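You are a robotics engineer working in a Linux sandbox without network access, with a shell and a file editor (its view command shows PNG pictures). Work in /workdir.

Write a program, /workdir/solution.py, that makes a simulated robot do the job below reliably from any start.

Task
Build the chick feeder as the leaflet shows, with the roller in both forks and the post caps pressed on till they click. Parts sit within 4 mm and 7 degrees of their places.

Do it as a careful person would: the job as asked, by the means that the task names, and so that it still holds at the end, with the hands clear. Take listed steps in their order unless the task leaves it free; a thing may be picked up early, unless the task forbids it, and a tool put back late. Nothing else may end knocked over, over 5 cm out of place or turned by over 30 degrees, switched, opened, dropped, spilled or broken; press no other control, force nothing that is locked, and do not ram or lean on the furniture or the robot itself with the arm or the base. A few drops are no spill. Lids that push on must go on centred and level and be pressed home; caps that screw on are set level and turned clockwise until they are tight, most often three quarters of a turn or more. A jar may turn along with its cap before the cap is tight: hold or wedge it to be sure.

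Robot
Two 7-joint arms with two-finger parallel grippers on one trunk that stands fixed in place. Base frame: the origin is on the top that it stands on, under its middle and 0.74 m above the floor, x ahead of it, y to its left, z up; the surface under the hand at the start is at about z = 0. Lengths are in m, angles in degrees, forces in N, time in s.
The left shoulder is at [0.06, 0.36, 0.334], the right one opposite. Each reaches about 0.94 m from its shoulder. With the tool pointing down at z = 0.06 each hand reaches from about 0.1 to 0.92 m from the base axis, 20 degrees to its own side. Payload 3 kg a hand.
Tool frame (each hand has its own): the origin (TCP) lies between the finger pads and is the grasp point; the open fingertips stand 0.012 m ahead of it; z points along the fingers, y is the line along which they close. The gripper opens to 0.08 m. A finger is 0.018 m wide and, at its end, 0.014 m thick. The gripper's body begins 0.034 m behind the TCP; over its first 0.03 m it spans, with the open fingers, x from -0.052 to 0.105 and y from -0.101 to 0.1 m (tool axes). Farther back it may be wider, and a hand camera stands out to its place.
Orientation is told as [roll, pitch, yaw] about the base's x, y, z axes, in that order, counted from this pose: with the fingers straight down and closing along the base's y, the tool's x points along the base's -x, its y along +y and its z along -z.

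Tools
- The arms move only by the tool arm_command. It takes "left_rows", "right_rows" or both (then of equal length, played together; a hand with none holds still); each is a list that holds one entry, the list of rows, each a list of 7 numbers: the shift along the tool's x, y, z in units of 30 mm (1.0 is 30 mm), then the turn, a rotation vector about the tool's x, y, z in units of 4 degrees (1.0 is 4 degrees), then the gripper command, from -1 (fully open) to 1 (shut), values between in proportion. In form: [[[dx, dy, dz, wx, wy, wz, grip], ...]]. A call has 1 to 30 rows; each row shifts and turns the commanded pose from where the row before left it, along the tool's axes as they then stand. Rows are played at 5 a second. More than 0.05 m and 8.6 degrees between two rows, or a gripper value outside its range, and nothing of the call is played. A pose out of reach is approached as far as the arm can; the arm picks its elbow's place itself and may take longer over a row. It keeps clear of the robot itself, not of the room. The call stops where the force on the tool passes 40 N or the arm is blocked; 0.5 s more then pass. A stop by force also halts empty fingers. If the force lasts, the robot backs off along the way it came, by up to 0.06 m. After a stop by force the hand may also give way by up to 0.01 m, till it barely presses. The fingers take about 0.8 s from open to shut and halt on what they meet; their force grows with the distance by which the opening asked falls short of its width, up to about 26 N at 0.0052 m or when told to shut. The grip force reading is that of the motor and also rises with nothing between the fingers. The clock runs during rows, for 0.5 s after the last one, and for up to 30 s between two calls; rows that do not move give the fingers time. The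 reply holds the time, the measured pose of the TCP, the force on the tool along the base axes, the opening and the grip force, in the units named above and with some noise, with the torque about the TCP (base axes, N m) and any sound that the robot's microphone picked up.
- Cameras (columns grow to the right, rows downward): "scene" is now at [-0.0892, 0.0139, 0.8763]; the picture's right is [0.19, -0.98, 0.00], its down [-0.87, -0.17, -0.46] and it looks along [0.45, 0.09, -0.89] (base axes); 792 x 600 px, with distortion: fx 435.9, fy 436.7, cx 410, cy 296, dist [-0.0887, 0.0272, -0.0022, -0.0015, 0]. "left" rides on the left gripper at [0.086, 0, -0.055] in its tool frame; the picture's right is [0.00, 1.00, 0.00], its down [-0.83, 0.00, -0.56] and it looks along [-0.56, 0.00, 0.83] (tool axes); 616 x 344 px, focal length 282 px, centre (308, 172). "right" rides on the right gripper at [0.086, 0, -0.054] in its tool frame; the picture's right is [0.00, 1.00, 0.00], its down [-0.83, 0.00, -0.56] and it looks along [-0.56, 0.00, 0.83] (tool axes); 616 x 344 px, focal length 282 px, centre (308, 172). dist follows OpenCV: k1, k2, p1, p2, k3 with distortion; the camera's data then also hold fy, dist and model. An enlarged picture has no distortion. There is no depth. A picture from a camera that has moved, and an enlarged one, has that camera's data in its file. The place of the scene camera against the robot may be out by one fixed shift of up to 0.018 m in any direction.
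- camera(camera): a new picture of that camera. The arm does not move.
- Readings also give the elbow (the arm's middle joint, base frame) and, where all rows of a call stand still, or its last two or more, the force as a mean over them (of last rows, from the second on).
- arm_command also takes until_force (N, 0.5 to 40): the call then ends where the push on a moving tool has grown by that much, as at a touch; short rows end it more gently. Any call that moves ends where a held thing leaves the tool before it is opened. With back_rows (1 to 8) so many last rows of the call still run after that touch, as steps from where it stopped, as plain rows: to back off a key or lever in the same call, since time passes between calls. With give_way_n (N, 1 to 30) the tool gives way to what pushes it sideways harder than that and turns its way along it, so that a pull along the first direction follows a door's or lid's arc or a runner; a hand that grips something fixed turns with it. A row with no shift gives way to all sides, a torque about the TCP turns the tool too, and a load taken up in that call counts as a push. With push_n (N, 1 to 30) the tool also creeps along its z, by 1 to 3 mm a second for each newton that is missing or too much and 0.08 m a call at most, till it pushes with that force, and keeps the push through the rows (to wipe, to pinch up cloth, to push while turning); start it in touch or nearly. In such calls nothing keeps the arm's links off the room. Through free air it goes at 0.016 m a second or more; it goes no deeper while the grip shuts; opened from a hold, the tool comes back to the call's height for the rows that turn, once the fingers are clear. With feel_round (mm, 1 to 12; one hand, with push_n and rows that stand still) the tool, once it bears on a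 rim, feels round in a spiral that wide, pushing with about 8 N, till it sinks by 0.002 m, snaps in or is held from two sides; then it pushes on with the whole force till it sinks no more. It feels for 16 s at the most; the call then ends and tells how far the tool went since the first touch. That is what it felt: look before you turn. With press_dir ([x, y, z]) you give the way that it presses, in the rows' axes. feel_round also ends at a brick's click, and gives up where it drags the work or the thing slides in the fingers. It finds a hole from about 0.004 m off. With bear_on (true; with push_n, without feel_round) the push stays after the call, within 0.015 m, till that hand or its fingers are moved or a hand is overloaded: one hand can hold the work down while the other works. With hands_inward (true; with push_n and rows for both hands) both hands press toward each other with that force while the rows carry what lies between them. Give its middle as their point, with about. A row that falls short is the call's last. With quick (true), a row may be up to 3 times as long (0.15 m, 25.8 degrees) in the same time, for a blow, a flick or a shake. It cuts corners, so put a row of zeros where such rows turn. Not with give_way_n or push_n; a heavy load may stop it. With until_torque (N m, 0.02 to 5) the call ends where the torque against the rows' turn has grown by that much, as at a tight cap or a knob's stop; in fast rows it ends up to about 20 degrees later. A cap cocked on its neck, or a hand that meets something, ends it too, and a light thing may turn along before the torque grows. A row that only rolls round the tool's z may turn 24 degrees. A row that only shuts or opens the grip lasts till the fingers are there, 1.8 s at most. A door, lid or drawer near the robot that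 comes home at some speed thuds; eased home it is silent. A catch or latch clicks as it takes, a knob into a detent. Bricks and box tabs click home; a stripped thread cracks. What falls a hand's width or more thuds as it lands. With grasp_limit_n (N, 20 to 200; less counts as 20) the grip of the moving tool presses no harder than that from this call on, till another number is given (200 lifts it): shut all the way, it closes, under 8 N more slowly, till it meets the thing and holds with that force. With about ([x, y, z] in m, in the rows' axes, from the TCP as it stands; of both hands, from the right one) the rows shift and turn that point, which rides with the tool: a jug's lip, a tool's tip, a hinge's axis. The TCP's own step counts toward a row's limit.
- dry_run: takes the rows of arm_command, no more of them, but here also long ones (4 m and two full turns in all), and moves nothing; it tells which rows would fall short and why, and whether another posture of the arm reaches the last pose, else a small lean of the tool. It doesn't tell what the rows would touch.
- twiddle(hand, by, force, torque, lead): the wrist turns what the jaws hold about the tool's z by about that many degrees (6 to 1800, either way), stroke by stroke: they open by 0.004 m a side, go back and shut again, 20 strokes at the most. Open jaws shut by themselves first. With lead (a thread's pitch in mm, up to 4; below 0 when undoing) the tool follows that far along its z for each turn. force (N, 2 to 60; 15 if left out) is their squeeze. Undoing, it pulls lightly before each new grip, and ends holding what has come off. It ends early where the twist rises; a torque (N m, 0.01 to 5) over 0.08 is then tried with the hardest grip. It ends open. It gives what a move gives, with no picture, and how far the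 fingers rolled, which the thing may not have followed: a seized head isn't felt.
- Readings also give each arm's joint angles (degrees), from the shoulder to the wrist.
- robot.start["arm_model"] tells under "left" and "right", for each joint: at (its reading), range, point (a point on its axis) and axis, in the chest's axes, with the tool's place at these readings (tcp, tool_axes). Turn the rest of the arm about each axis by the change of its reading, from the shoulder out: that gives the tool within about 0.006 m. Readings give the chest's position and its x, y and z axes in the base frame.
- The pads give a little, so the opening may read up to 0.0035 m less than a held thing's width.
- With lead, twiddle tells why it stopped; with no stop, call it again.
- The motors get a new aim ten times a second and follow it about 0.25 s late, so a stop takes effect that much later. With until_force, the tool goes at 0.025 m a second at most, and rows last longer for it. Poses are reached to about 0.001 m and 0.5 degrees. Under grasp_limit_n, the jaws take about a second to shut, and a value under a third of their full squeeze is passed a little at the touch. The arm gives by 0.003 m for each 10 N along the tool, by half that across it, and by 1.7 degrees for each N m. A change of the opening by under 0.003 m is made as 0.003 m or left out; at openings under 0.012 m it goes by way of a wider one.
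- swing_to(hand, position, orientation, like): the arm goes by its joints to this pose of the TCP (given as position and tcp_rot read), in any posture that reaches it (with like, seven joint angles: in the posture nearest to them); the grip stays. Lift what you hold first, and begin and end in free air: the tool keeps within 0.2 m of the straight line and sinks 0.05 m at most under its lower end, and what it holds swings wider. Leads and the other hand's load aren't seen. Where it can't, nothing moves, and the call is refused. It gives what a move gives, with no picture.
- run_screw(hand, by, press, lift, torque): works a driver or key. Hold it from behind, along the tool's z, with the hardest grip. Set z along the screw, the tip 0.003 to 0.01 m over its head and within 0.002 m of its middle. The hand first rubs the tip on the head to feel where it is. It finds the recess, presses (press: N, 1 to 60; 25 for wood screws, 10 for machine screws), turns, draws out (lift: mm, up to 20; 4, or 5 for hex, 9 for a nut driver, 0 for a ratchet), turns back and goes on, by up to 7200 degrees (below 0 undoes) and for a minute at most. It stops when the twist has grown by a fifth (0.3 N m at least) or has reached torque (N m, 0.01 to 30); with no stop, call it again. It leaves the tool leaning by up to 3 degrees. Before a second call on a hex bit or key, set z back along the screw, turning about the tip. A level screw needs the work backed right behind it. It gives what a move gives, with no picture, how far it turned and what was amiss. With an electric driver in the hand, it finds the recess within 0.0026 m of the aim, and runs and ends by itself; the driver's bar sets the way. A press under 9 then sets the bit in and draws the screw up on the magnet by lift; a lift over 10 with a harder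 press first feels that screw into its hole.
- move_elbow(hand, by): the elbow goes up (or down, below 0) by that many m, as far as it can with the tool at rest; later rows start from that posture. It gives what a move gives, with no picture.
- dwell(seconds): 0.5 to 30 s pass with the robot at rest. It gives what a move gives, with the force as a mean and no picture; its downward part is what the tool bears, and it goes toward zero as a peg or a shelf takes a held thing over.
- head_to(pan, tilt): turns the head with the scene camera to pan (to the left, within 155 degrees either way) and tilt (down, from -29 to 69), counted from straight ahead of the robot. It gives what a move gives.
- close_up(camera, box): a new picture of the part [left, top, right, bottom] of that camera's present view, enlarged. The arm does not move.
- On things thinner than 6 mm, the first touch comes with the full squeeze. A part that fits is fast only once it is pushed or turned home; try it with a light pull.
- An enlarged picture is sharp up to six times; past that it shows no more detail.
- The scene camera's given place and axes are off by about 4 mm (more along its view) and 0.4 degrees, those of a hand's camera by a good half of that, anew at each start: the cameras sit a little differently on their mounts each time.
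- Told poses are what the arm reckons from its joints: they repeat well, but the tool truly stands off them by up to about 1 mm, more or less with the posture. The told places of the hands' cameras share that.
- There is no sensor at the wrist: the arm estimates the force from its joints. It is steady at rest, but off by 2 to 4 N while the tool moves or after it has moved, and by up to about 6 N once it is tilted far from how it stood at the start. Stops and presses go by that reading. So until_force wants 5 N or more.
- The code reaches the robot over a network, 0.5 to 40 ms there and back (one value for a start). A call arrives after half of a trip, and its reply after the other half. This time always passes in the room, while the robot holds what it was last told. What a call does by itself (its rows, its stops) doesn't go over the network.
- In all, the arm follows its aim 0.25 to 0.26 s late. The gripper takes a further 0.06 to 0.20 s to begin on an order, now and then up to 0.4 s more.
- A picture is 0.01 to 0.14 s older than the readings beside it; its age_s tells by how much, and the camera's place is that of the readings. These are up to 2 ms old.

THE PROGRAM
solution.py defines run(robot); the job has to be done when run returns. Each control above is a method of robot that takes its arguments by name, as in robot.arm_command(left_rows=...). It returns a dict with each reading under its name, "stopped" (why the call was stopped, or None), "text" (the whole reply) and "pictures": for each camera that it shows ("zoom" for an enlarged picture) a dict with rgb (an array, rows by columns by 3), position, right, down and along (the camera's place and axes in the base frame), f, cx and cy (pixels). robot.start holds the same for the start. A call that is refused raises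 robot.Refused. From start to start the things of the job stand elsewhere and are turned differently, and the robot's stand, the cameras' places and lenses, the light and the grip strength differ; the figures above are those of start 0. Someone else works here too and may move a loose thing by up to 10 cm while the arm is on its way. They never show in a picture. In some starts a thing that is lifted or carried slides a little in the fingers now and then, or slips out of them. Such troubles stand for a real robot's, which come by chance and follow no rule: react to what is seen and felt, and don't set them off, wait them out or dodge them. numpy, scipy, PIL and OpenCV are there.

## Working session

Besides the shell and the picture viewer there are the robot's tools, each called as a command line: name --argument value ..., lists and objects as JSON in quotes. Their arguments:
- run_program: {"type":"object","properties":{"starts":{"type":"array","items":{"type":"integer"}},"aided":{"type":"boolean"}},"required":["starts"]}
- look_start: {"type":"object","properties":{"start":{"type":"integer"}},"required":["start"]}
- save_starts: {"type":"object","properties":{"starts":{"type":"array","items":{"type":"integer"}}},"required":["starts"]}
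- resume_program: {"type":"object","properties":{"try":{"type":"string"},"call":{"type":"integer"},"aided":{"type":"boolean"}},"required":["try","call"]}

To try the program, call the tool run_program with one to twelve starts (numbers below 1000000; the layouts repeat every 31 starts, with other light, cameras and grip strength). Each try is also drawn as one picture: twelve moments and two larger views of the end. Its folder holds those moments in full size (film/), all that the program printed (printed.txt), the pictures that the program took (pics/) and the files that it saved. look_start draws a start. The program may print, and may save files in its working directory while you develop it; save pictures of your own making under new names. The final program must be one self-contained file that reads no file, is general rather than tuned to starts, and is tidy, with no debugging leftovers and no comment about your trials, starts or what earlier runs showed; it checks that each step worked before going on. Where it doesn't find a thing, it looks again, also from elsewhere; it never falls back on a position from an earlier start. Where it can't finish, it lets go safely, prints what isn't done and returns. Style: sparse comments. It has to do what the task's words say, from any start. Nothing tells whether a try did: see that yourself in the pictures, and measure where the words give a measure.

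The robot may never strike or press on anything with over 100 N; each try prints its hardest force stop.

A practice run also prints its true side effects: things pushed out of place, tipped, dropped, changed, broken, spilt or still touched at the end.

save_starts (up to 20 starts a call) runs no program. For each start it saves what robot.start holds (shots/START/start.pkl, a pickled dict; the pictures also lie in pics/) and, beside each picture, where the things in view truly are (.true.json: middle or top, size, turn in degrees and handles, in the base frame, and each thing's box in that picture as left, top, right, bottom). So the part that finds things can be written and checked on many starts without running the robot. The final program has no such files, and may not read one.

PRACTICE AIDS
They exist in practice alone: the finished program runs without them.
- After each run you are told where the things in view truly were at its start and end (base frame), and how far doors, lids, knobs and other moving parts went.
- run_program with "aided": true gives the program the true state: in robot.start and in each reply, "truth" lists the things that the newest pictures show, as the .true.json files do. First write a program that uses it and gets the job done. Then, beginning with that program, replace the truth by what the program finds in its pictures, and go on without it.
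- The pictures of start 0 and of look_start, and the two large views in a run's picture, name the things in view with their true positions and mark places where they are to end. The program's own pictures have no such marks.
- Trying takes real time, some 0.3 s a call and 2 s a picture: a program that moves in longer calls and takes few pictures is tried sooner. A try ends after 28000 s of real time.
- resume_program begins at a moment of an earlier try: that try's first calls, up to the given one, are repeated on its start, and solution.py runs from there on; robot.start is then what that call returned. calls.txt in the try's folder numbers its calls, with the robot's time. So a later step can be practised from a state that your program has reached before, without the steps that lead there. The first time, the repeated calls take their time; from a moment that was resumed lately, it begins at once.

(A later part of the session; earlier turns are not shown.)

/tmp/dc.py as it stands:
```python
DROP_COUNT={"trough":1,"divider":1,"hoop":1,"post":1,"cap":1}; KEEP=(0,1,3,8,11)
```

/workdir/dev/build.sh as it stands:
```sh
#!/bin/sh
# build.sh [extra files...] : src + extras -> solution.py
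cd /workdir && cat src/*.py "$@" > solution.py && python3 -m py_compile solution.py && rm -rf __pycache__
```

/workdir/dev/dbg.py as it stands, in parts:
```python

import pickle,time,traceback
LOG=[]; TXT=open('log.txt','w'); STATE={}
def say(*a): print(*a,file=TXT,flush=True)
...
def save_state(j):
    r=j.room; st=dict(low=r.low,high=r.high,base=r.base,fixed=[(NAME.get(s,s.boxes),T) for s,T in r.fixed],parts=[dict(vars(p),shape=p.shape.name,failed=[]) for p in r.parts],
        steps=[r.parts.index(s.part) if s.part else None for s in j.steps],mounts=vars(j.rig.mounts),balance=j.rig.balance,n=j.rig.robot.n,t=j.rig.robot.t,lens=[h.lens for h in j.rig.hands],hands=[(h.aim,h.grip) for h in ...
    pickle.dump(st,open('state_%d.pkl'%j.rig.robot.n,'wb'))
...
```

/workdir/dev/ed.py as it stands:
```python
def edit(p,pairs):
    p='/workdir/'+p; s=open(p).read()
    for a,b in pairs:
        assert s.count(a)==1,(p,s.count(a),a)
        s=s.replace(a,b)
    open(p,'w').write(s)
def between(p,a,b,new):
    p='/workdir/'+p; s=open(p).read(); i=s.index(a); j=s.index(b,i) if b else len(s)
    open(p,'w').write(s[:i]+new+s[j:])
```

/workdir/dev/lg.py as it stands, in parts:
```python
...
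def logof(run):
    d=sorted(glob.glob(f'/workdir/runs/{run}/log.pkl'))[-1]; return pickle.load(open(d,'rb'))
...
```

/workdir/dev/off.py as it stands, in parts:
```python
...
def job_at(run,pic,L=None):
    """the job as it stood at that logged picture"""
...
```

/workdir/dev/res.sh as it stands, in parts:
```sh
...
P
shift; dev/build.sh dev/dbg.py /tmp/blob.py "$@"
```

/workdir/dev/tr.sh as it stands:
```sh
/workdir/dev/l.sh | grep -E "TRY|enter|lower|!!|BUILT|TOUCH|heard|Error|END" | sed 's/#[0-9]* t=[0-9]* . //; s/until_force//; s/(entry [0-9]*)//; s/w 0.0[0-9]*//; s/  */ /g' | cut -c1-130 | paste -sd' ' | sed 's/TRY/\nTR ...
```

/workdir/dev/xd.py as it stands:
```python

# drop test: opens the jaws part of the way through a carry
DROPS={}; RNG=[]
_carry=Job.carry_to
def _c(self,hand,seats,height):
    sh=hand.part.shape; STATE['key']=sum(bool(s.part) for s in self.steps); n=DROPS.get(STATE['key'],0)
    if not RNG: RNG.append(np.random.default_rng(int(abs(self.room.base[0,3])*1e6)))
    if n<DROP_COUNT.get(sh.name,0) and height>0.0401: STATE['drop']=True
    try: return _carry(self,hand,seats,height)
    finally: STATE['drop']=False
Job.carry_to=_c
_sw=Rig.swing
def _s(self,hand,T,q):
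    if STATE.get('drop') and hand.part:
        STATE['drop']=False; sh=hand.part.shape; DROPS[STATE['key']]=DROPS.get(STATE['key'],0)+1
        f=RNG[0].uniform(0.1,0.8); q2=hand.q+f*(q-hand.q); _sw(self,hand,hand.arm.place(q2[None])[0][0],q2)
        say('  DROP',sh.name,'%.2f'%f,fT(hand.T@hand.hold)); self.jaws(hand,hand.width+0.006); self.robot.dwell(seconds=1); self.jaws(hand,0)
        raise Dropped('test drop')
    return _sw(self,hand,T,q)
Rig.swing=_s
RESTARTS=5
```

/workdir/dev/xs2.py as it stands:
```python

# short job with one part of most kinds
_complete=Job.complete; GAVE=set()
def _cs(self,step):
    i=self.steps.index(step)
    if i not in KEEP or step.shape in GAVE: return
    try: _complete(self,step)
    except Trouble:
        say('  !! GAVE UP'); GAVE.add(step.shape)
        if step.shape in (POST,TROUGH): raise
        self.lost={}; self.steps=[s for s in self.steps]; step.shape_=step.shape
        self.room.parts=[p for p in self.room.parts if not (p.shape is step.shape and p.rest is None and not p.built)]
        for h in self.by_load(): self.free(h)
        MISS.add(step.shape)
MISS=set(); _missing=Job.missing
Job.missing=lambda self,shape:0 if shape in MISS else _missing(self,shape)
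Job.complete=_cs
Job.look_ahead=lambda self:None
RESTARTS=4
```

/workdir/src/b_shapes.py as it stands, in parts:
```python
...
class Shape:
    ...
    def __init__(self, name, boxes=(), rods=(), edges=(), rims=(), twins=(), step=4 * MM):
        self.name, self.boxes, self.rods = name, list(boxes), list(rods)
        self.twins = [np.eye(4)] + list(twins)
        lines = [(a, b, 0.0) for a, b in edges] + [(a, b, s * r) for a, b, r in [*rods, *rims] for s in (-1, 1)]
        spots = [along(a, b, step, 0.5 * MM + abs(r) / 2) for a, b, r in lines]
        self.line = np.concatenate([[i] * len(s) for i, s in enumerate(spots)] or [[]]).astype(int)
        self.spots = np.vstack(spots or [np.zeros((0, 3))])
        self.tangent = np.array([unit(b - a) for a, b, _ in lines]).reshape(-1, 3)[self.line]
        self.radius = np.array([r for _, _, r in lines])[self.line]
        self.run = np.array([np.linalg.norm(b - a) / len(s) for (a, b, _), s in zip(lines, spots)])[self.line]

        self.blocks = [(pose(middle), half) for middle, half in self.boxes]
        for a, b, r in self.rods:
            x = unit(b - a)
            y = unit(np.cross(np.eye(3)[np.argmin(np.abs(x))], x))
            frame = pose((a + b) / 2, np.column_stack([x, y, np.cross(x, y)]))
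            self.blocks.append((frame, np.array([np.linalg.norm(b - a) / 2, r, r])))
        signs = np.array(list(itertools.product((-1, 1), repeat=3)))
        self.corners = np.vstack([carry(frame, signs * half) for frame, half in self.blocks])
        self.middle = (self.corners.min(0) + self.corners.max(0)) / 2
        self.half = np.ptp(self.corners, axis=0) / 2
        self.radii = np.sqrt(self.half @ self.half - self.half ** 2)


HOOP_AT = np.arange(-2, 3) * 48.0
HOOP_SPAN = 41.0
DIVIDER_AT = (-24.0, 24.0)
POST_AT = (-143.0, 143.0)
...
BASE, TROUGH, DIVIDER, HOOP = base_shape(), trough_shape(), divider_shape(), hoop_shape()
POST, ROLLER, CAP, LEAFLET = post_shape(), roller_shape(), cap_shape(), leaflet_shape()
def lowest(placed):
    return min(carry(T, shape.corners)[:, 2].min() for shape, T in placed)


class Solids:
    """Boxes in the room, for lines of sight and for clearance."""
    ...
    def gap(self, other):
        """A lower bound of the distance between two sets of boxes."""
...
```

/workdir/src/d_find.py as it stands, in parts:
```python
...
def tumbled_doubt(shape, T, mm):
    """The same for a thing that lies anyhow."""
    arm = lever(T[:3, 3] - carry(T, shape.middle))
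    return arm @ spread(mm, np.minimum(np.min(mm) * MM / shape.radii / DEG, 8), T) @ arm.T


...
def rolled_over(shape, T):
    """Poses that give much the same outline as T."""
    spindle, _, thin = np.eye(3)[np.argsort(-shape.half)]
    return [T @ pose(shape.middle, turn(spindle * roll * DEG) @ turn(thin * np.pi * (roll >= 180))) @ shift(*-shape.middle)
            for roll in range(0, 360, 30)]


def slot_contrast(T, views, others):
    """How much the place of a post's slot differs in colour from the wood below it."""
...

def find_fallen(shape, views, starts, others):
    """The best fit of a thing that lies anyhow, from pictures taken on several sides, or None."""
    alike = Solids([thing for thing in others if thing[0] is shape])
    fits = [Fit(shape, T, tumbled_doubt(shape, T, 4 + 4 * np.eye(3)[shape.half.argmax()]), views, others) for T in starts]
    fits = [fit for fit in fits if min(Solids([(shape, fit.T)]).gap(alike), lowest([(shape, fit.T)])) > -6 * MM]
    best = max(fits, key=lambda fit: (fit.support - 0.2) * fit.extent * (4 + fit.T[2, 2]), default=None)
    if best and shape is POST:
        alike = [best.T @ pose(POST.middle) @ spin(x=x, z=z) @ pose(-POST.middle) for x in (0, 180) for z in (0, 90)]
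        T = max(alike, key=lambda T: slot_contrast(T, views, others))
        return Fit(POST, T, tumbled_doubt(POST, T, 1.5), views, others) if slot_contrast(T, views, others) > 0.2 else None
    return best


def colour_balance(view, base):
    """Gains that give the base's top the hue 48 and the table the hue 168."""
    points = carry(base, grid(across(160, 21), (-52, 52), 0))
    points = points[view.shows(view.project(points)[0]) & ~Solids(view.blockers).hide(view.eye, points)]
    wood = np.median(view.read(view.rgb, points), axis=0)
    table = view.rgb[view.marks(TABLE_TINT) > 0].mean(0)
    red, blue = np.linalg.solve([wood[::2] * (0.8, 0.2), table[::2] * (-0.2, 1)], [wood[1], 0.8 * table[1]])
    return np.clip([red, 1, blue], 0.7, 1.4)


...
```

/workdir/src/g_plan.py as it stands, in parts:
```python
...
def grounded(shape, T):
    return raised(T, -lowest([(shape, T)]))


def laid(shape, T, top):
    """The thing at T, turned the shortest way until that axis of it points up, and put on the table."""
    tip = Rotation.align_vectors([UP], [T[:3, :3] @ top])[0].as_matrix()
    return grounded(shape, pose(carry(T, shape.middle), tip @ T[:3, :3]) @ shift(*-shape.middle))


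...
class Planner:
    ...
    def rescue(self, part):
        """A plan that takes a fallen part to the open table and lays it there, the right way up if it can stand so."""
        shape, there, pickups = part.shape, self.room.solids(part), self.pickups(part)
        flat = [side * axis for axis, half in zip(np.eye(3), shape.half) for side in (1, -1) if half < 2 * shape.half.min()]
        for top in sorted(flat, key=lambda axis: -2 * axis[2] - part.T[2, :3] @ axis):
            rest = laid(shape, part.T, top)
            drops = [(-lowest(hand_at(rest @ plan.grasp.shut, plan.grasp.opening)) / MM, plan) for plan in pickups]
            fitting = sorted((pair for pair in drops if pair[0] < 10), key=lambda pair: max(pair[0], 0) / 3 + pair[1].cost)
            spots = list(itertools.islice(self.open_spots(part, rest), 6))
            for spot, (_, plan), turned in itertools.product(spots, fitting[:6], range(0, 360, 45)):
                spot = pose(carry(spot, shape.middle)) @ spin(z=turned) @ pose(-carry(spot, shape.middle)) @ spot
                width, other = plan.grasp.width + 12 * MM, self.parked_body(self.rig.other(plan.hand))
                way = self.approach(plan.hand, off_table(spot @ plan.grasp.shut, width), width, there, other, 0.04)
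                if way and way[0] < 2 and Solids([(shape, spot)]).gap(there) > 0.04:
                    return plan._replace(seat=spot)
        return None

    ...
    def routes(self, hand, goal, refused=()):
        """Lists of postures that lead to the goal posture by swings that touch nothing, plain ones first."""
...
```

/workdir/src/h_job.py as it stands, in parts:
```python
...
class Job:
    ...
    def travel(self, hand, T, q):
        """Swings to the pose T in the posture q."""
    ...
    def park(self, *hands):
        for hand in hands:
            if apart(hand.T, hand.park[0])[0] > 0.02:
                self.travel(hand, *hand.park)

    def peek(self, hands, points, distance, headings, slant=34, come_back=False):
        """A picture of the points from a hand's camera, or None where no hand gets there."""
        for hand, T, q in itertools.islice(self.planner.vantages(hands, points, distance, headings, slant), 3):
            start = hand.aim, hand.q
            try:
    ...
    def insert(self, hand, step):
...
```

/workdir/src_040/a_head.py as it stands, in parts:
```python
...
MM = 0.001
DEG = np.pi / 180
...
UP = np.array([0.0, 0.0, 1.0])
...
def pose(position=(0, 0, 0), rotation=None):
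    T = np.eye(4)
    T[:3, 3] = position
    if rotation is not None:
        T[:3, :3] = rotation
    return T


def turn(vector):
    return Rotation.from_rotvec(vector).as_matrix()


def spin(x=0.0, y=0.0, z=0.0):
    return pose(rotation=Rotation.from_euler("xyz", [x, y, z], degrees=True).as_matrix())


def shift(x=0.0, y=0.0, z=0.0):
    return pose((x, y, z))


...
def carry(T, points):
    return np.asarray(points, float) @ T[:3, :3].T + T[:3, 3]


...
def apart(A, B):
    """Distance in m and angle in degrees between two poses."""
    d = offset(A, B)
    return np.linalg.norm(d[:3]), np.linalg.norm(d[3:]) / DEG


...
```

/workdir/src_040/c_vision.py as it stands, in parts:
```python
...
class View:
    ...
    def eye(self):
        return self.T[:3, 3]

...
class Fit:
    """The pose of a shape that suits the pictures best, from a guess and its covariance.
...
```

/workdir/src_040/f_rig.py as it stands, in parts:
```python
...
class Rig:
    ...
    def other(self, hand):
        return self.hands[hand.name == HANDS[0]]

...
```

```bash
cd /workdir; cat > /tmp/e1.py <<'E'
import sys; sys.path.insert(0,'/workdir/dev')
from ed import *
edit('src/b_shapes.py',[('''        self.radii = np.sqrt(self.half @ self.half - self.half ** 2)
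''','''        self.radii = np.sqrt(self.half @ self.half - self.half ** 2)

    def turned(self, T, rotation):
        """The pose T, turned about the middle and in the shape's own axes."""
        return T @ pose(self.middle, rotation[:3, :3]) @ pose(-self.middle)
''')])
edit('src/d_find.py',[('''    return [T @ pose(shape.middle, turn(spindle * roll * DEG) @ turn(thin * np.pi * (roll >= 180))) @ shift(*-shape.middle)
            for roll in range(0, 360, 30)]''','''    return [shape.turned(T, turn(spindle * roll * DEG) @ turn(thin * np.pi * (roll >= 180))) for roll in range(0, 360, 30)]''')])
between('src/d_find.py','def find_fallen(','def colour_balance','''def find_fallen(shape, views, starts, others):
    """The best fit of a thing that lies anyhow, from pictures taken on several sides, or None."""
    def best_of(poses, mm):
        fits = [Fit(shape, T, tumbled_doubt(shape, T, mm), views, others) for T in poses]
        fits = [fit for fit in fits if min(Solids([(shape, fit.T)]).gap(alike), lowest([(shape, fit.T)])) > -6 * MM]
        return max(fits, key=lambda fit: (fit.support - 0.2) * fit.extent * (4 + fit.T[2, 2]), default=None)

    alike = Solids([thing for thing in others if thing[0] is shape])
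    best = best_of(starts, 4 + 4 * np.eye(3)[shape.half.argmax()])
    if best and shape is DIVIDER:
        return best_of([shape.turned(best.T, spin(x=x)) for x in range(0, 360, 90)], 4)
    if best and shape is POST:
        T = max((shape.turned(best.T, spin(x=x, z=z)) for x in (0, 180) for z in (0, 90)),
                key=lambda T: slot_contrast(T, views, others))
        return best_of([T], 1.5) if slot_contrast(T, views, others) > 0.2 else None
    return best


''')
edit('src/g_plan.py',[('''                spot = pose(carry(spot, shape.middle)) @ spin(z=turned) @ pose(-carry(spot, shape.middle)) @ spot
''','''                spot = shape.turned(spot, turn(top * turned * DEG))
'''),
('''    tip = Rotation.align_vectors([UP], [T[:3, :3] @ top])[0].as_matrix()
    return grounded(shape, pose(carry(T, shape.middle), tip @ T[:3, :3]) @ shift(*-shape.middle))
''','''    return grounded(shape, shape.turned(T, Rotation.align_vectors([T[2, :3]], [top])[0].as_matrix()))
''')])
E
python3 /tmp/e1.py; cd dev; export OMP_NUM_THREADS=1; NOPLAN=1 SH=divider MOST=4 python3 t52.py 041_start113 041_start117 039_start103 041_start116 2>&1 | grep -v -i "gimbal" | cut -c1-150; python3 -c "import scipy; print(scipy.__version__)"; sed -n '/DROP cap/,$p' ../runs/041_start114/log.txt | grep -E "PICK|!!|held|measure|lower|enter|until_force': (2|3)|BUILT|snap" | cut -c1-200 | head -20;  sed -n '/DROP cap/,$p' ../runs/041_start116/log.txt | grep -B4 "no clear way" | cut -c1-200 | head
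```

```text
041_start113 divider ['0.89 20', '0.87 11', '0.82 10'] 0.64 [0.66 0.77 0.54 0.6 ] err [ 0.4  0.3 -0.6] tilt 1/0 3.5s
041_start113 divider ['0.86 768', '0.87 19', '0.79 4'] 0.62 [0.66 0.76 0.49 0.53] err [ 0.4  0.4 -0.6] tilt 1/0 3.4s
041_start117 divider ['0.91 9', '0.88 6', '0.92 1'] 0.58 [0.43 0.76 0.52 0.61] err [ 0.1  0.8 -0.2] tilt 1/0 3.4s
039_start103 divider ['0.57 762', '0.60 27', '0.65 0'] 0.62 [0.75 0.82 0.33 0.56] err [ 0.1  0.1 -0. ] tilt 51/51 3.3s
041_start116 divider ['0.95 7', '0.96 1', '0.96 1'] 0.61 [0.57 0.53 0.51 0.9 ] err [-0.2  0.3 -1.2] tilt 61/63 3.5s
041_start116 divider ['0.96 1', '0.95 1', '0.95 1'] 0.62 [0.61 0.55 0.58 0.82] err [-0.3 -0.   0.8] tilt 61/63 3.6s
1.16.1
  !! Dropped test drop
#477 t=687 PICK cap right cost 2.2 tool [0.0 0.0 16.9][0.0 -15.0 0.0] part [357.8 -426.2 0.0][0.0 0.0 121.6]
  held [33.2] hold vs nominal [-0.27 0.05 -0.51][-0.19 -0.05 -0.13]
  measure pic 190 sup [0.85 0.81] [83 82 82] dhold [0.49 0.16 0.18][-0.01 -0.05 -0.26] vs seat [-0.07 0.17 54.23][0.06 0.07 -0.17] dbase [0.13 0.33 0.02] err[1.1 0.9 0.0] tilt 0
  measure pic 192 sup [0.86 0.76] [82 81 81] dhold [-0.41 0.17 -0.02][0.00 0.01 -0.33] vs seat [-0.82 -0.12 11.47][-0.05 -0.16 -0.49] dbase [-0.50 0.13 0.04] err[0.5 0.7 0.6] tilt 0
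  lower ->2.6 (entry 8) False
  enter 0 True -5.4
  lower ->0.1 (entry 8) False
  #499 t=725 arm_c r {'until_force': 24} [386.5 -51.9 167.1] F [-0.4, 2.9, 1.6] w 0.0332 stopped in row 12 (right hand): the force on the tool changed by as much as was asked; the commanded 
  measure pic 194 sup [0.81 0.74] [78 80 81] dhold [-0.12 -0.25 0.45][-0.17 0.63 0.10] vs seat [1.27 0.73 0.42][-0.07 0.29 -0.29] dbase [0.14 -0.36 -0.08] err[0.5 0.2 0.3] tilt 1
  #508 t=737 arm_c r {'until_force': 28} [386.3 -51.6 181.6] F [0.1, -0.4, 0.1] w 0.0 stopped in row 22 (right hand): the force on the tool changed by as much as was asked; the commanded 
  #511 t=744 arm_c r {'until_force': 36} [386.0 -51.3 181.8] F [0.8, 0.3, 0.3] w 0.0 stopped in row 25 (right hand): the force on the tool changed by as much as was asked; the commanded 
  BUILT cap 0.86 [-0.30 0.72 -1.55][0.01 -0.39 -0.10] err[-1.2 0.2 -1.6] tilt 0
  tumbled 4 0.90 [123.1 -195.7 0.5][-10.1 -4.1 15.6] err[0.1 0.6 0.3] tilt 0
  fallen cap pic 178 views 4 0.71 [0.63 0.76 0.70 0.75] [122.1 -194.0 0.0][0.5 -0.5 13.3] err[0.0 0.9 0.0] tilt 0 cpu 1.3
  REVIEWED t=723 pic 179 [('post', '[375 405 3]'), ('roller', '[341 337 15]'), ('cap', '[233 -90 0]'), ('divider', '[307 -97 1]'), ('cap', '[122 -194 0]')] missing []
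#475 t=723 PICK cap left cost 5.8 tool [0.0 0.0 16.9][-0.0 15.0 90.0] part [122.0 -194.1 0.0][0.0 0.0 13.3]
  !! Blocked there is no clear way for the right arm
```

```bash
cd /workdir; grep -B9 -A9 "no clear way" runs/041_start116/log.txt | cut -c1-200 | grep -v "tumbled\|fallen\|REVIEWED"; grep -c "no clear way" runs/03[2348]*/log.txt | grep -v ":0"; cd dev; cat > t67.py <<'E'
from fall import *
import time
run='041_start116'; L=logof(run); j=job_at(run,178,L); P=j.planner
for h in j.rig.hands: print(h.name,fmt(h.T),h.q)
l,r=j.rig.hands
t=time.time(); print(next(P.routes(r,r.park[1]),None),time.time()-t)
t=time.time(); print(next(P.routes(l,l.park[1]),None),time.time()-t)
E
python3 t67.py 2>&1 | tail
```

```text
  RETRIEVE cap pic 176 [120.7 -195.3 -2.5][-1.6 -0.3 14.0] None
#475 t=723 PICK cap left cost 5.8 tool [0.0 0.0 16.9][-0.0 15.0 90.0] part [122.0 -194.1 0.0][0.0 0.0 13.3]
  !! Blocked there is no clear way for the right arm
  !! GAVE UP
END t=740 calls 478 real 709 cpu 171
runs/032_start26/log.txt:1
runs/034_start76/log.txt:3
left [ 249.1 -244.   219.5] [168.2   2.1 -81.9] [  11.7   55.    74.6   99.9  -43.7   70.3 -164.6]
right [141.8 -27.2 237.8] [161.5  -4.5  27.5] [  30.4  -33.9   53.4  154.2   13.    60.  -138.6]
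None 3.3655107021331787
[array([  0.004, -25.25 ,  -0.012, 104.583,  -0.002, 100.674,   0.   ])] 0.03305530548095703
```

```bash
cd /workdir; python3 - <<'E'
import sys; sys.path.insert(0,'/workdir/dev')
from ed import *
edit('src/h_job.py',[('''            if apart(hand.T, hand.park[0])[0] > 0.02:
                self.travel(hand, *hand.park)
''','''            try:
                if apart(hand.T, hand.park[0])[0] > 0.02:
                    self.travel(hand, *hand.park)
            except Blocked:
                for one in (self.rig.other(hand), hand):
                    self.travel(one, *one.park)
''')])
edit('dev/dbg.py',[('import pickle,time,traceback\n','import pickle,time,traceback,warnings; warnings.simplefilter("ignore")\n')])
E
cat > dev/d.sh <<'E'
#!/bin/sh
for d in /workdir/runs/$1*/; do echo "== $(basename $d) $(tail -1 $d/log.txt)"; grep -E "DROP|relay|rescue|handed|BUILT|!!|fetched|Error|missing \['|passed its limit" $d/log.txt | grep -v "test drop\|Refusal" | sed 's/^ *//; s/ *\[[^]]*\]\[[^]]*\]//g; s/cpu.*//; s/REVIEWED.*missing/missing/; s/err\[.*//; s/!! //; s/Trouble //; s/hold vs nominal//; s/BUILT \([a-z]*\).*/+\1/; s/DROP \([a-z]*\).*/DROP \1/' | cut -c1-60 | uniq -c | sed 's/^ *1 //; s/^ *//' | tr '\n' '|' | cut -c1-${W:-1300}; echo; done
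E
dev/build.sh dev/dbg.py dev/xd.py /tmp/dc.py dev/xs2.py
```

```text
(no output)
```

run_program --starts '[113,114,115,118,119,120]' --aided true

```text
start 113: the program ran to its end; ended at 143 s after 78 calls; force stops 0; side effects: none; picture: runs/042_start113/film.png
truly, at the start (base frame, m): feed trough middle [0.134, 0.087, 0.02], turned 104.0 degrees; wire hoop middle [0.415, -0.15, 0.052], turned -90.0 degrees; wire hoop middle [0.415, -0.194, 0.052], turned -90.0 degrees; wire hoop middle [0.415, -0.238, 0.052], turned -90.0 degrees; wire hoop middle [0.415, -0.282, 0.052], turned -90.0 degrees; wire hoop middle [0.415, -0.326, 0.052], turned -90.0 degrees; trough divider middle [0.28, -0.15, 0.033], turned -90.0 degrees; forked post middle [0.375, 0.48, 0.076], turned -90.0 degrees; trough divider middle [0.28, -0.2, 0.033], turned -90.0 degrees; forked post middle [0.375, 0.405, 0.076], turned -90.0 degrees; guard roller middle [0.34, 0.335, 0.017], turned 0.0 degrees; post cap middle [0.236, -0.021, 0.009], turned 57.0 degrees; post cap middle [0.31, -0.278, 0.009], turned 20.0 degrees; leaflet middle [0.615, 0.076, 0.133], turned -99.0 degrees; feeder base middle [0.385, 0.09, 0.019], turned -90.0 degrees
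truly, at the end (base frame, m): feed trough middle [0.275, 0.1, 0.02], turned 91.0 degrees; wire hoop middle [0.415, -0.15, 0.052], turned -90.0 degrees; wire hoop middle [0.415, -0.194, 0.052], turned -90.0 degrees; wire hoop middle [0.415, -0.238, 0.052], turned -90.0 degrees; wire hoop middle [0.415, -0.282, 0.052], turned -90.0 degrees; wire hoop middle [0.415, -0.326, 0.052], turned -90.0 degrees; trough divider middle [0.28, -0.15, 0.033], turned -90.0 degrees; forked post middle [0.375, 0.48, 0.076], turned -90.0 degrees; trough divider middle [0.28, -0.2, 0.033], turned -90.0 degrees; forked post middle [0.375, 0.405, 0.076], turned -90.0 degrees; guard roller middle [0.34, 0.335, 0.017], turned 0.0 degrees; post cap middle [0.221, -0.038, 0.009], turned 22.0 degrees; post cap middle [0.31, -0.278, 0.009], turned 20.0 degrees; feeder base middle [0.385, 0.09, 0.019], turned -90.0 degrees
ickle <class '<run_path>.View'>: import of module '<run_path>' failed

start 114: the program ran to its end; ended at 100 s after 61 calls; force stops 0; side effects: none; picture: runs/042_start114/film.png
truly, at the start (base frame, m): feed trough middle [0.171, 0.153, 0.02], turned -112.0 degrees; wire hoop middle [0.415, -0.15, 0.052], turned -90.0 degrees; wire hoop middle [0.415, -0.194, 0.052], turned -90.0 degrees; wire hoop middle [0.415, -0.238, 0.052], turned -90.0 degrees; wire hoop middle [0.415, -0.282, 0.052], turned -90.0 degrees; wire hoop middle [0.415, -0.326, 0.052], turned -90.0 degrees; trough divider middle [0.28, -0.15, 0.033], turned -90.0 degrees; forked post middle [0.375, 0.48, 0.076], turned -90.0 degrees; trough divider middle [0.28, -0.2, 0.033], turned -90.0 degrees; forked post middle [0.375, 0.405, 0.076], turned -90.0 degrees; guard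 roller middle [0.34, 0.335, 0.017], turned 0.0 degrees; post cap middle [0.357, -0.426, 0.009], turned -149.0 degrees; post cap middle [0.216, -0.024, 0.009], turned -155.0 degrees; leaflet middle [0.617, 0.003, 0.133], turned -78.0 degrees; feeder base middle [0.385, 0.09, 0.019], turned -90.0 degrees
truly, at the end (base frame, m): feed trough middle [0.253, 0.142, 0.02], turned -101.0 degrees; wire hoop middle [0.415, -0.15, 0.052], turned -90.0 degrees; wire hoop middle [0.415, -0.194, 0.052], turned -90.0 degrees; wire hoop middle [0.415, -0.238, 0.052], turned -90.0 degrees; wire hoop middle [0.415, -0.282, 0.052], turned -90.0 degrees; wire hoop middle [0.415, -0.326, 0.052], turned -90.0 degrees; trough divider middle [0.28, -0.15, 0.033], turned -90.0 degrees; forked post middle [0.375, 0.48, 0.076], turned -90.0 degrees; trough divider middle [0.28, -0.2, 0.033], turned -90.0 degrees; forked post middle [0.375, 0.405, 0.076], turned -90.0 degrees; guard roller middle [0.34, 0.335, 0.017], turned 0.0 degrees; post cap middle [0.357, -0.426, 0.009], turned -149.0 degrees; post cap middle [0.216, -0.024, 0.009], turned -155.0 degrees; feeder base middle [0.385, 0.09, 0.019], turned -90.0 degrees; leaflet middle [0.617, 0.003, 0.133], turned -78.0 degrees
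ickle <class '<run_path>.View'>: import of module '<run_path>' failed

start 115: the program ran to its end; ended at 96 s after 63 calls; force stops 0; side effects: none; picture: runs/042_start115/film.png
truly, at the start (base frame, m): feed trough middle [0.237, 0.162, 0.02], turned 104.0 degrees; wire hoop middle [0.415, -0.049, 0.052], turned -90.0 degrees; wire hoop middle [0.415, -0.093, 0.052], turned -90.0 degrees; wire hoop middle [0.415, -0.137, 0.052], turned -90.0 degrees; wire hoop middle [0.415, -0.181, 0.052], turned -90.0 degrees; wire hoop middle [0.415, -0.225, 0.052], turned -90.0 degrees; trough divider middle [0.28, -0.05, 0.033], turned -90.0 degrees; forked post middle [0.375, 0.58, 0.076], turned -90.0 degrees; trough divider middle [0.28, -0.1, 0.033], turned -90.0 degrees; forked post middle [0.375, 0.505, 0.076], turned -90.0 degrees; guard roller middle [0.34, 0.435, 0.017], turned 0.0 degrees; post cap middle [0.064, 0.056, 0.009], turned -2.0 degrees; post cap middle [0.181, 0.0, 0.009], turned 102.0 degrees; leaflet middle [0.665, 0.287, 0.133], turned -89.0 degrees; feeder base middle [0.385, 0.19, 0.019], turned -90.0 degrees
truly, at the end (base frame, m): feed trough middle [0.271, 0.182, 0.028], turned 94.0 degrees; wire hoop middle [0.415, -0.049, 0.052], turned -90.0 degrees; wire hoop middle [0.415, -0.093, 0.052], turned -90.0 degrees; wire hoop middle [0.415, -0.137, 0.052], turned -90.0 degrees; wire hoop middle [0.415, -0.181, 0.052], turned -90.0 degrees; wire hoop middle [0.415, -0.225, 0.052], turned -90.0 degrees; trough divider middle [0.28, -0.05, 0.033], turned -90.0 degrees; forked post middle [0.375, 0.58, 0.076], turned -90.0 degrees; trough divider middle [0.28, -0.1, 0.033], turned -90.0 degrees; forked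 post middle [0.375, 0.505, 0.076], turned -90.0 degrees; guard roller middle [0.34, 0.435, 0.017], turned 0.0 degrees; post cap middle [0.064, 0.056, 0.009], turned -2.0 degrees; post cap middle [0.181, 0.0, 0.009], turned 102.0 degrees; feeder base middle [0.385, 0.19, 0.019], turned -90.0 degrees; leaflet middle [0.665, 0.287, 0.133], turned -89.0 degrees
ickle <class '<run_path>.View'>: import of module '<run_path>' failed

start 118: the program ran to its end; ended at 106 s after 64 calls; force stops 0; side effects: none; picture: runs/042_start118/film.png
truly, at the start (base frame, m): feed trough middle [0.151, 0.118, 0.02], turned -123.0 degrees; wire hoop middle [0.415, -0.049, 0.052], turned -90.0 degrees; wire hoop middle [0.415, -0.093, 0.052], turned -90.0 degrees; wire hoop middle [0.415, -0.137, 0.052], turned -90.0 degrees; wire hoop middle [0.415, -0.181, 0.052], turned -90.0 degrees; wire hoop middle [0.415, -0.225, 0.052], turned -90.0 degrees; trough divider middle [0.28, -0.05, 0.033], turned -90.0 degrees; forked post middle [0.375, 0.58, 0.076], turned -90.0 degrees; trough divider middle [0.28, -0.1, 0.033], turned -90.0 degrees; forked post middle [0.375, 0.505, 0.076], turned -90.0 degrees; guard roller middle [0.256, 0.52, 0.013], turned 118.0 degrees; post cap middle [0.101, -0.055, 0.009], turned 52.0 degrees; post cap middle [0.101, -0.177, 0.009], turned -37.0 degrees; leaflet middle [0.626, 0.198, 0.133], turned -96.0 degrees; feeder base middle [0.385, 0.19, 0.019], turned -90.0 degrees
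truly, at the end (base frame, m): feed trough middle [0.286, 0.18, 0.048], turned 143.0 degrees; wire hoop middle [0.415, -0.049, 0.052], turned -90.0 degrees; wire hoop middle [0.415, -0.093, 0.052], turned -90.0 degrees; wire hoop middle [0.415, -0.137, 0.052], turned -90.0 degrees; wire hoop middle [0.415, -0.181, 0.052], turned -90.0 degrees; wire hoop middle [0.415, -0.225, 0.052], turned -90.0 degrees; trough divider middle [0.28, -0.05, 0.033], turned -90.0 degrees; forked post middle [0.375, 0.58, 0.076], turned -90.0 degrees; trough divider middle [0.28, -0.1, 0.033], turned -90.0 degrees; forked post middle [0.375, 0.505, 0.076], turned -90.0 degrees; guard roller middle [0.256, 0.52, 0.013], turned 118.0 degrees; post cap middle [0.101, -0.055, 0.009], turned 52.0 degrees; post cap middle [0.101, -0.177, 0.009], turned -37.0 degrees; feeder base middle [0.385, 0.19, 0.019], turned -90.0 degrees; leaflet middle [0.626, 0.198, 0.133], turned -96.0 degrees
ickle <class '<run_path>.View'>: import of module '<run_path>' failed

start 119: the program ran to its end; ended at 107 s after 65 calls; force stops 0; side effects: none; picture: runs/042_start119/film.png
truly, at the start (base frame, m): feed trough middle [0.163, 0.148, 0.02], turned 143.0 degrees; wire hoop middle [0.415, -0.15, 0.052], turned -90.0 degrees; wire hoop middle [0.415, -0.194, 0.052], turned -90.0 degrees; wire hoop middle [0.415, -0.238, 0.052], turned -90.0 degrees; wire hoop middle [0.415, -0.282, 0.052], turned -90.0 degrees; wire hoop middle [0.415, -0.326, 0.052], turned -90.0 degrees; trough divider middle [0.28, -0.15, 0.033], turned -90.0 degrees; forked post middle [0.375, 0.48, 0.076], turned -90.0 degrees; trough divider middle [0.28, -0.2, 0.033], turned -90.0 degrees; forked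 post middle [0.375, 0.405, 0.076], turned -90.0 degrees; guard roller middle [0.227, 0.429, 0.013], turned 78.0 degrees; post cap middle [0.423, -0.406, 0.009], turned -170.0 degrees; post cap middle [0.226, -0.058, 0.009], turned 38.0 degrees; leaflet middle [0.633, 0.09, 0.133], turned -80.0 degrees; feeder base middle [0.385, 0.09, 0.019], turned -90.0 degrees
truly, at the end (base frame, m): feed trough middle [0.251, 0.117, 0.02], turned 105.0 degrees; wire hoop middle [0.415, -0.15, 0.052], turned -90.0 degrees; wire hoop middle [0.415, -0.194, 0.052], turned -90.0 degrees; wire hoop middle [0.415, -0.238, 0.052], turned -90.0 degrees; wire hoop middle [0.415, -0.282, 0.052], turned -90.0 degrees; wire hoop middle [0.415, -0.326, 0.052], turned -90.0 degrees; trough divider middle [0.28, -0.15, 0.033], turned -90.0 degrees; forked post middle [0.375, 0.48, 0.076], turned -90.0 degrees; trough divider middle [0.28, -0.2, 0.033], turned -90.0 degrees; forked post middle [0.375, 0.405, 0.076], turned -90.0 degrees; guard roller middle [0.227, 0.429, 0.013], turned 78.0 degrees; post cap middle [0.423, -0.406, 0.009], turned -170.0 degrees; post cap middle [0.226, -0.058, 0.009], turned 38.0 degrees; feeder base middle [0.385, 0.09, 0.019], turned -90.0 degrees; leaflet middle [0.633, 0.09, 0.133], turned -80.0 degrees
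ickle <class '<run_path>.View'>: import of module '<run_path>' failed

start 120: the program ran to its end; ended at 91 s after 61 calls; force stops 0; side effects: none; picture: runs/042_start120/film.png
truly, at the start (base frame, m): feed trough middle [0.186, 0.121, 0.02], turned 130.0 degrees; wire hoop middle [0.415, -0.149, 0.052], turned -90.0 degrees; wire hoop middle [0.415, -0.193, 0.052], turned -90.0 degrees; wire hoop middle [0.415, -0.237, 0.052], turned -90.0 degrees; wire hoop middle [0.415, -0.281, 0.052], turned -90.0 degrees; wire hoop middle [0.415, -0.325, 0.052], turned -90.0 degrees; trough divider middle [0.28, -0.15, 0.033], turned -90.0 degrees; forked post middle [0.375, 0.48, 0.076], turned -90.0 degrees; trough divider middle [0.28, -0.2, 0.033], turned -90.0 degrees; forked post middle [0.375, 0.405, 0.076], turned -90.0 degrees; guard roller middle [0.34, 0.335, 0.017], turned 0.0 degrees; post cap middle [0.087, -0.135, 0.009], turned -71.0 degrees; post cap middle [0.52, -0.31, 0.009], turned -42.0 degrees; leaflet middle [0.609, 0.168, 0.133], turned -90.0 degrees; feeder base middle [0.385, 0.09, 0.019], turned -90.0 degrees
truly, at the end (base frame, m): feed trough middle [0.272, 0.1, 0.026], turned 93.0 degrees; wire hoop middle [0.415, -0.149, 0.052], turned -90.0 degrees; wire hoop middle [0.415, -0.193, 0.052], turned -90.0 degrees; wire hoop middle [0.415, -0.237, 0.052], turned -90.0 degrees; wire hoop middle [0.415, -0.281, 0.052], turned -90.0 degrees; wire hoop middle [0.415, -0.325, 0.052], turned -90.0 degrees; trough divider middle [0.28, -0.15, 0.033], turned -90.0 degrees; forked post middle [0.375, 0.48, 0.076], turned -90.0 degrees; trough divider middle [0.28, -0.2, 0.033], turned -90.0 degrees; forked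 post middle [0.375, 0.405, 0.076], turned -90.0 degrees; guard roller middle [0.34, 0.335, 0.017], turned 0.0 degrees; post cap middle [0.087, -0.135, 0.009], turned -71.0 degrees; post cap middle [0.52, -0.31, 0.009], turned -42.0 degrees; feeder base middle [0.385, 0.09, 0.019], turned -90.0 degrees; leaflet middle [0.609, 0.168, 0.133], turned -90.0 degrees
ickle <class '<run_path>.View'>: import of module '<run_path>' failed
```

```bash
cd /workdir; dev/d.sh 042
```

```text
== 042_start113 END t=143 calls 78 real 133 cpu 36
DROP trough|_pickle.PicklingError: Can't pickle <class '<run_path>.View'|

== 042_start114 END t=100 calls 61 real 114 cpu 30
DROP trough|_pickle.PicklingError: Can't pickle <class '<run_path>.View'|

== 042_start115 END t=96 calls 63 real 99 cpu 23
DROP trough|_pickle.PicklingError: Can't pickle <class '<run_path>.View'|

== 042_start118 END t=106 calls 64 real 111 cpu 25
DROP trough|_pickle.PicklingError: Can't pickle <class '<run_path>.View'|

== 042_start119 END t=107 calls 65 real 119 cpu 29
DROP trough|_pickle.PicklingError: Can't pickle <class '<run_path>.View'|

== 042_start120 END t=91 calls 61 real 98 cpu 27
DROP trough|_pickle.PicklingError: Can't pickle <class '<run_path>.View'|
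```

```bash
cd /workdir; sed -i 's/shape=p.shape.name,failed=\[\])/shape=p.shape.name,failed=[],views=[])/' dev/dbg.py; rm -rf runs/042*/pics runs/042*/log.pkl; df -h . | tail -1; dev/build.sh dev/dbg.py dev/xd.py /tmp/dc.py dev/xs2.py
```

```text
/dev/vda        252G   19G   63G  23% /
```

run_program --starts '[113,114,115,118,119,120]' --aided true

```text
start 113: the program ran to its end; ended at 709 s after 455 calls; force stops 1, the hardest at 57 N; side effects: none; picture: runs/043_start113/film.png
truly, at the start (base frame, m): feed trough middle [0.134, 0.087, 0.02], turned 104.0 degrees; wire hoop middle [0.415, -0.15, 0.052], turned -90.0 degrees; wire hoop middle [0.415, -0.194, 0.052], turned -90.0 degrees; wire hoop middle [0.415, -0.238, 0.052], turned -90.0 degrees; wire hoop middle [0.415, -0.282, 0.052], turned -90.0 degrees; wire hoop middle [0.415, -0.326, 0.052], turned -90.0 degrees; trough divider middle [0.28, -0.15, 0.033], turned -90.0 degrees; forked post middle [0.375, 0.48, 0.076], turned -90.0 degrees; trough divider middle [0.28, -0.2, 0.033], turned -90.0 degrees; forked post middle [0.375, 0.405, 0.076], turned -90.0 degrees; guard roller middle [0.34, 0.335, 0.017], turned 0.0 degrees; post cap middle [0.236, -0.021, 0.009], turned 57.0 degrees; post cap middle [0.31, -0.278, 0.009], turned 20.0 degrees; leaflet middle [0.615, 0.076, 0.133], turned -99.0 degrees; feeder base middle [0.385, 0.09, 0.019], turned -90.0 degrees
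truly, at the end (base frame, m): feed trough middle [0.385, 0.09, 0.051], turned 90.0 degrees; wire hoop middle [0.385, -0.006, 0.064], turned 90.0 degrees; wire hoop middle [0.415, -0.194, 0.052], turned -90.0 degrees; wire hoop middle [0.415, -0.238, 0.052], turned -90.0 degrees; wire hoop middle [0.415, -0.282, 0.052], turned -90.0 degrees; wire hoop middle [0.415, -0.326, 0.052], turned -90.0 degrees; trough divider middle [0.297, -0.101, 0.016], turned -101.0 degrees; forked post middle [0.286, 0.491, 0.026], turned -99.0 degrees; trough divider middle [0.385, 0.065, 0.063], turned -90.0 degrees; forked post middle [0.385, -0.053, 0.087], turned -90.0 degrees; guard roller middle [0.34, 0.335, 0.017], turned 0.0 degrees; post cap middle [0.147, 0.246, 0.017], turned 57.0 degrees; post cap middle [0.385, -0.053, 0.16], turned 0.0 degrees
Not done: divider, hoop, hoop, hoop, hoop, post, roller, cap.

start 114: the program ran to its end; ended at 796 s after 593 calls; force stops 0; side effects: none; picture: runs/043_start114/film.png
truly, at the start (base frame, m): feed trough middle [0.171, 0.153, 0.02], turned -112.0 degrees; wire hoop middle [0.415, -0.15, 0.052], turned -90.0 degrees; wire hoop middle [0.415, -0.194, 0.052], turned -90.0 degrees; wire hoop middle [0.415, -0.238, 0.052], turned -90.0 degrees; wire hoop middle [0.415, -0.282, 0.052], turned -90.0 degrees; wire hoop middle [0.415, -0.326, 0.052], turned -90.0 degrees; trough divider middle [0.28, -0.15, 0.033], turned -90.0 degrees; forked post middle [0.375, 0.48, 0.076], turned -90.0 degrees; trough divider middle [0.28, -0.2, 0.033], turned -90.0 degrees; forked post middle [0.375, 0.405, 0.076], turned -90.0 degrees; guard roller middle [0.34, 0.335, 0.017], turned 0.0 degrees; post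 cap middle [0.357, -0.426, 0.009], turned -149.0 degrees; post cap middle [0.216, -0.024, 0.009], turned -155.0 degrees; leaflet middle [0.617, 0.003, 0.133], turned -78.0 degrees; feeder base middle [0.385, 0.09, 0.019], turned -90.0 degrees
truly, at the end (base frame, m): 
Not done: divider, hoop, hoop, hoop, hoop, post, roller, cap.

start 115: the program ran to its end; ended at 504 s after 375 calls; force stops 0; side effects: none; picture: runs/043_start115/film.png
truly, at the start (base frame, m): feed trough middle [0.237, 0.162, 0.02], turned 104.0 degrees; wire hoop middle [0.415, -0.049, 0.052], turned -90.0 degrees; wire hoop middle [0.415, -0.093, 0.052], turned -90.0 degrees; wire hoop middle [0.415, -0.137, 0.052], turned -90.0 degrees; wire hoop middle [0.415, -0.181, 0.052], turned -90.0 degrees; wire hoop middle [0.415, -0.225, 0.052], turned -90.0 degrees; trough divider middle [0.28, -0.05, 0.033], turned -90.0 degrees; forked post middle [0.375, 0.58, 0.076], turned -90.0 degrees; trough divider middle [0.28, -0.1, 0.033], turned -90.0 degrees; forked post middle [0.375, 0.505, 0.076], turned -90.0 degrees; guard roller middle [0.34, 0.435, 0.017], turned 0.0 degrees; post cap middle [0.064, 0.056, 0.009], turned -2.0 degrees; post cap middle [0.181, 0.0, 0.009], turned 102.0 degrees; leaflet middle [0.665, 0.287, 0.133], turned -89.0 degrees; feeder base middle [0.385, 0.19, 0.019], turned -90.0 degrees
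truly, at the end (base frame, m): feed trough middle [0.386, 0.191, 0.051], turned 90.0 degrees; wire hoop middle [0.385, 0.094, 0.064], turned -90.0 degrees; wire hoop middle [0.415, -0.093, 0.052], turned -90.0 degrees; wire hoop middle [0.415, -0.137, 0.052], turned -90.0 degrees; wire hoop middle [0.415, -0.181, 0.052], turned -90.0 degrees; wire hoop middle [0.415, -0.225, 0.052], turned -90.0 degrees; trough divider middle [0.334, -0.015, 0.014], turned 123.0 degrees; forked post middle [0.385, 0.047, 0.087], turned 90.0 degrees; trough divider middle [0.386, 0.167, 0.063], turned -90.0 degrees; forked post middle [0.375, 0.505, 0.076], turned -90.0 degrees; guard roller middle [0.34, 0.435, 0.017], turned 0.0 degrees; post cap middle [0.064, 0.056, 0.009], turned -2.0 degrees; post cap middle [0.385, 0.047, 0.16], turned 90.0 degrees
Not done: divider, hoop, hoop, hoop, hoop, post, roller, cap.

start 118: the program ran to its end; ended at 587 s after 422 calls; force stops 0; side effects: none; picture: runs/043_start118/film.png
truly, at the start (base frame, m): feed trough middle [0.151, 0.118, 0.02], turned -123.0 degrees; wire hoop middle [0.415, -0.049, 0.052], turned -90.0 degrees; wire hoop middle [0.415, -0.093, 0.052], turned -90.0 degrees; wire hoop middle [0.415, -0.137, 0.052], turned -90.0 degrees; wire hoop middle [0.415, -0.181, 0.052], turned -90.0 degrees; wire hoop middle [0.415, -0.225, 0.052], turned -90.0 degrees; trough divider middle [0.28, -0.05, 0.033], turned -90.0 degrees; forked post middle [0.375, 0.58, 0.076], turned -90.0 degrees; trough divider middle [0.28, -0.1, 0.033], turned -90.0 degrees; forked post middle [0.375, 0.505, 0.076], turned -90.0 degrees; guard roller middle [0.256, 0.52, 0.013], turned 118.0 degrees; post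 cap middle [0.101, -0.055, 0.009], turned 52.0 degrees; post cap middle [0.101, -0.177, 0.009], turned -37.0 degrees; leaflet middle [0.626, 0.198, 0.133], turned -96.0 degrees; feeder base middle [0.385, 0.19, 0.019], turned -90.0 degrees
truly, at the end (base frame, m): feed trough middle [0.385, 0.19, 0.051], turned 90.0 degrees; wire hoop middle [0.385, 0.092, 0.064], turned -90.0 degrees; wire hoop middle [0.415, -0.093, 0.052], turned -90.0 degrees; wire hoop middle [0.415, -0.137, 0.052], turned -90.0 degrees; wire hoop middle [0.415, -0.181, 0.052], turned -90.0 degrees; wire hoop middle [0.415, -0.225, 0.052], turned -90.0 degrees; trough divider middle [0.307, 0.0, 0.017], turned -111.0 degrees; forked post middle [0.385, 0.047, 0.087], turned 90.0 degrees; trough divider middle [0.386, 0.166, 0.063], turned -90.0 degrees; forked post middle [0.375, 0.505, 0.076], turned -90.0 degrees; guard roller middle [0.246, 0.514, 0.013], turned 119.0 degrees; post cap middle [0.385, 0.047, 0.16], turned 90.0 degrees; post cap middle [0.262, -0.096, 0.033], turned 167.0 degrees
Not done: divider, hoop, hoop, hoop, hoop, post, roller, cap.

start 119: the program ran to its end; ended at 750 s after 467 calls; force stops 0; side effects: none; picture: runs/043_start119/film.png
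truly, at the start (base frame, m): feed trough middle [0.163, 0.148, 0.02], turned 143.0 degrees; wire hoop middle [0.415, -0.15, 0.052], turned -90.0 degrees; wire hoop middle [0.415, -0.194, 0.052], turned -90.0 degrees; wire hoop middle [0.415, -0.238, 0.052], turned -90.0 degrees; wire hoop middle [0.415, -0.282, 0.052], turned -90.0 degrees; wire hoop middle [0.415, -0.326, 0.052], turned -90.0 degrees; trough divider middle [0.28, -0.15, 0.033], turned -90.0 degrees; forked post middle [0.375, 0.48, 0.076], turned -90.0 degrees; trough divider middle [0.28, -0.2, 0.033], turned -90.0 degrees; forked post middle [0.375, 0.405, 0.076], turned -90.0 degrees; guard roller middle [0.227, 0.429, 0.013], turned 78.0 degrees; post cap middle [0.423, -0.406, 0.009], turned -170.0 degrees; post cap middle [0.226, -0.058, 0.009], turned 38.0 degrees; leaflet middle [0.633, 0.09, 0.133], turned -80.0 degrees; feeder base middle [0.385, 0.09, 0.019], turned -90.0 degrees
truly, at the end (base frame, m): feed trough middle [0.385, 0.091, 0.051], turned 90.0 degrees; wire hoop middle [0.415, -0.15, 0.052], turned -90.0 degrees; wire hoop middle [0.385, -0.006, 0.064], turned 90.0 degrees; wire hoop middle [0.415, -0.238, 0.052], turned -90.0 degrees; wire hoop middle [0.415, -0.282, 0.052], turned -90.0 degrees; wire hoop middle [0.415, -0.326, 0.052], turned -90.0 degrees; trough divider middle [0.386, 0.02, 0.074], turned -35.0 degrees; forked post middle [0.385, -0.053, 0.087], turned -90.0 degrees; trough divider middle [0.385, 0.066, 0.063], turned -90.0 degrees; forked post middle [0.375, 0.405, 0.076], turned -90.0 degrees; guard roller middle [0.126, 0.45, 0.013], turned 78.0 degrees; post cap middle [0.423, -0.406, 0.009], turned -170.0 degrees; post cap middle [0.385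, -0.053, 0.16], turned -90.0 degrees
Not done: divider, hoop, hoop, hoop, hoop, post, roller, cap.

start 120: the program ran to its end; ended at 601 s after 495 calls; force stops 0; side effects: none; picture: runs/043_start120/film.png
truly, at the start (base frame, m): feed trough middle [0.186, 0.121, 0.02], turned 130.0 degrees; wire hoop middle [0.415, -0.149, 0.052], turned -90.0 degrees; wire hoop middle [0.415, -0.193, 0.052], turned -90.0 degrees; wire hoop middle [0.415, -0.237, 0.052], turned -90.0 degrees; wire hoop middle [0.415, -0.281, 0.052], turned -90.0 degrees; wire hoop middle [0.415, -0.325, 0.052], turned -90.0 degrees; trough divider middle [0.28, -0.15, 0.033], turned -90.0 degrees; forked post middle [0.375, 0.48, 0.076], turned -90.0 degrees; trough divider middle [0.28, -0.2, 0.033], turned -90.0 degrees; forked post middle [0.375, 0.405, 0.076], turned -90.0 degrees; guard roller middle [0.34, 0.335, 0.017], turned 0.0 degrees; post cap middle [0.087, -0.135, 0.009], turned -71.0 degrees; post cap middle [0.52, -0.31, 0.009], turned -42.0 degrees; leaflet middle [0.609, 0.168, 0.133], turned -90.0 degrees; feeder base middle [0.385, 0.09, 0.019], turned -90.0 degrees
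truly, at the end (base frame, m): feed trough middle [0.384, 0.09, 0.051], turned 90.0 degrees; wire hoop middle [0.415, -0.149, 0.052], turned -90.0 degrees; wire hoop middle [0.415, -0.193, 0.052], turned -90.0 degrees; wire hoop middle [0.415, -0.237, 0.052], turned -90.0 degrees; wire hoop middle [0.415, -0.281, 0.052], turned -90.0 degrees; wire hoop middle [0.415, -0.325, 0.052], turned -90.0 degrees; trough divider middle [0.386, 0.003, 0.084], turned -89.0 degrees; forked post middle [0.384, -0.053, 0.087], turned -90.0 degrees; trough divider middle [0.384, 0.066, 0.063], turned 90.0 degrees; forked post middle [0.375, 0.405, 0.076], turned -90.0 degrees; guard roller middle [0.34, 0.335, 0.017], turned 0.0 degrees; post cap middle [0.297, -0.272, 0.009], turned -63.0 degrees; post cap middle [0.384, -0.053, 0.16], turned 0.0 degrees
Not done: divider, hoop, hoop, hoop, hoop, hoop, post, roller, cap.
```

```bash
cd /workdir; dev/d.sh 043
```

```text
== 043_start113 END t=709 calls 455 real 653 cpu 170
DROP trough|+trough|DROP divider|relay None |+divider|DROP hoop|relay 1.3 |handed over [3.7] |+hoop|DROP post|relay 5.7 |#298 t=446 swing l {} [363.7 437.2 98.1] F [-6.5, 4.7, 0.5] |the left arm was stopped on its way|relay 6.8 |Moved the post has been moved|relay None |+post|DROP cap|relay None |+cap|

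== 043_start114 END t=796 calls 593 real 812 cpu 136
Dropped the trough slipped out of the fingers|DROP trough|+trough|DROP divider|relay None |+divider|DROP hoop|+hoop|DROP post|relay 6.3 |handed over [25.7] |+post|DROP cap|the cap does not go in|+cap|

== 043_start115 END t=504 calls 375 real 478 cpu 80
DROP trough|+trough|DROP divider|relay None |+divider|DROP hoop|relay 2.1 |handed over [3.9] |+hoop|DROP post|relay 4.9 |handed over [25.8] |+post|relay None |DROP cap|relay None |+cap|

== 043_start118 END t=587 calls 422 real 572 cpu 115
Moved the trough has been moved|DROP trough|+trough|DROP divider|relay None |+divider|DROP hoop|relay 1.6 |handed over [3.5] |+hoop|DROP post|relay 3.1 |handed over [25.5] |+post|DROP cap|relay None |+cap|

== 043_start119 END t=750 calls 467 real 677 cpu 165
DROP trough|+trough|DROP divider|missing ['divider']|+divider|DROP hoop|+hoop|DROP post|relay 5.0 |handed over [25.7] |+post|DROP cap|+cap|

== 043_start120 END t=601 calls 495 real 644 cpu 106
DROP trough|+trough|DROP divider|relay None |+divider|5 relay None |5 fetched False|no hoop was found that can be taken|5 relay None |5 fetched False|no hoop was found that can be taken|5 relay None |5 fetched False|no hoop was found that can be taken|5 relay None |5 fetched False|no hoop was found that can be taken|GAVE UP|DROP post|+post|DROP cap|the cap does not go in|+cap|
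```

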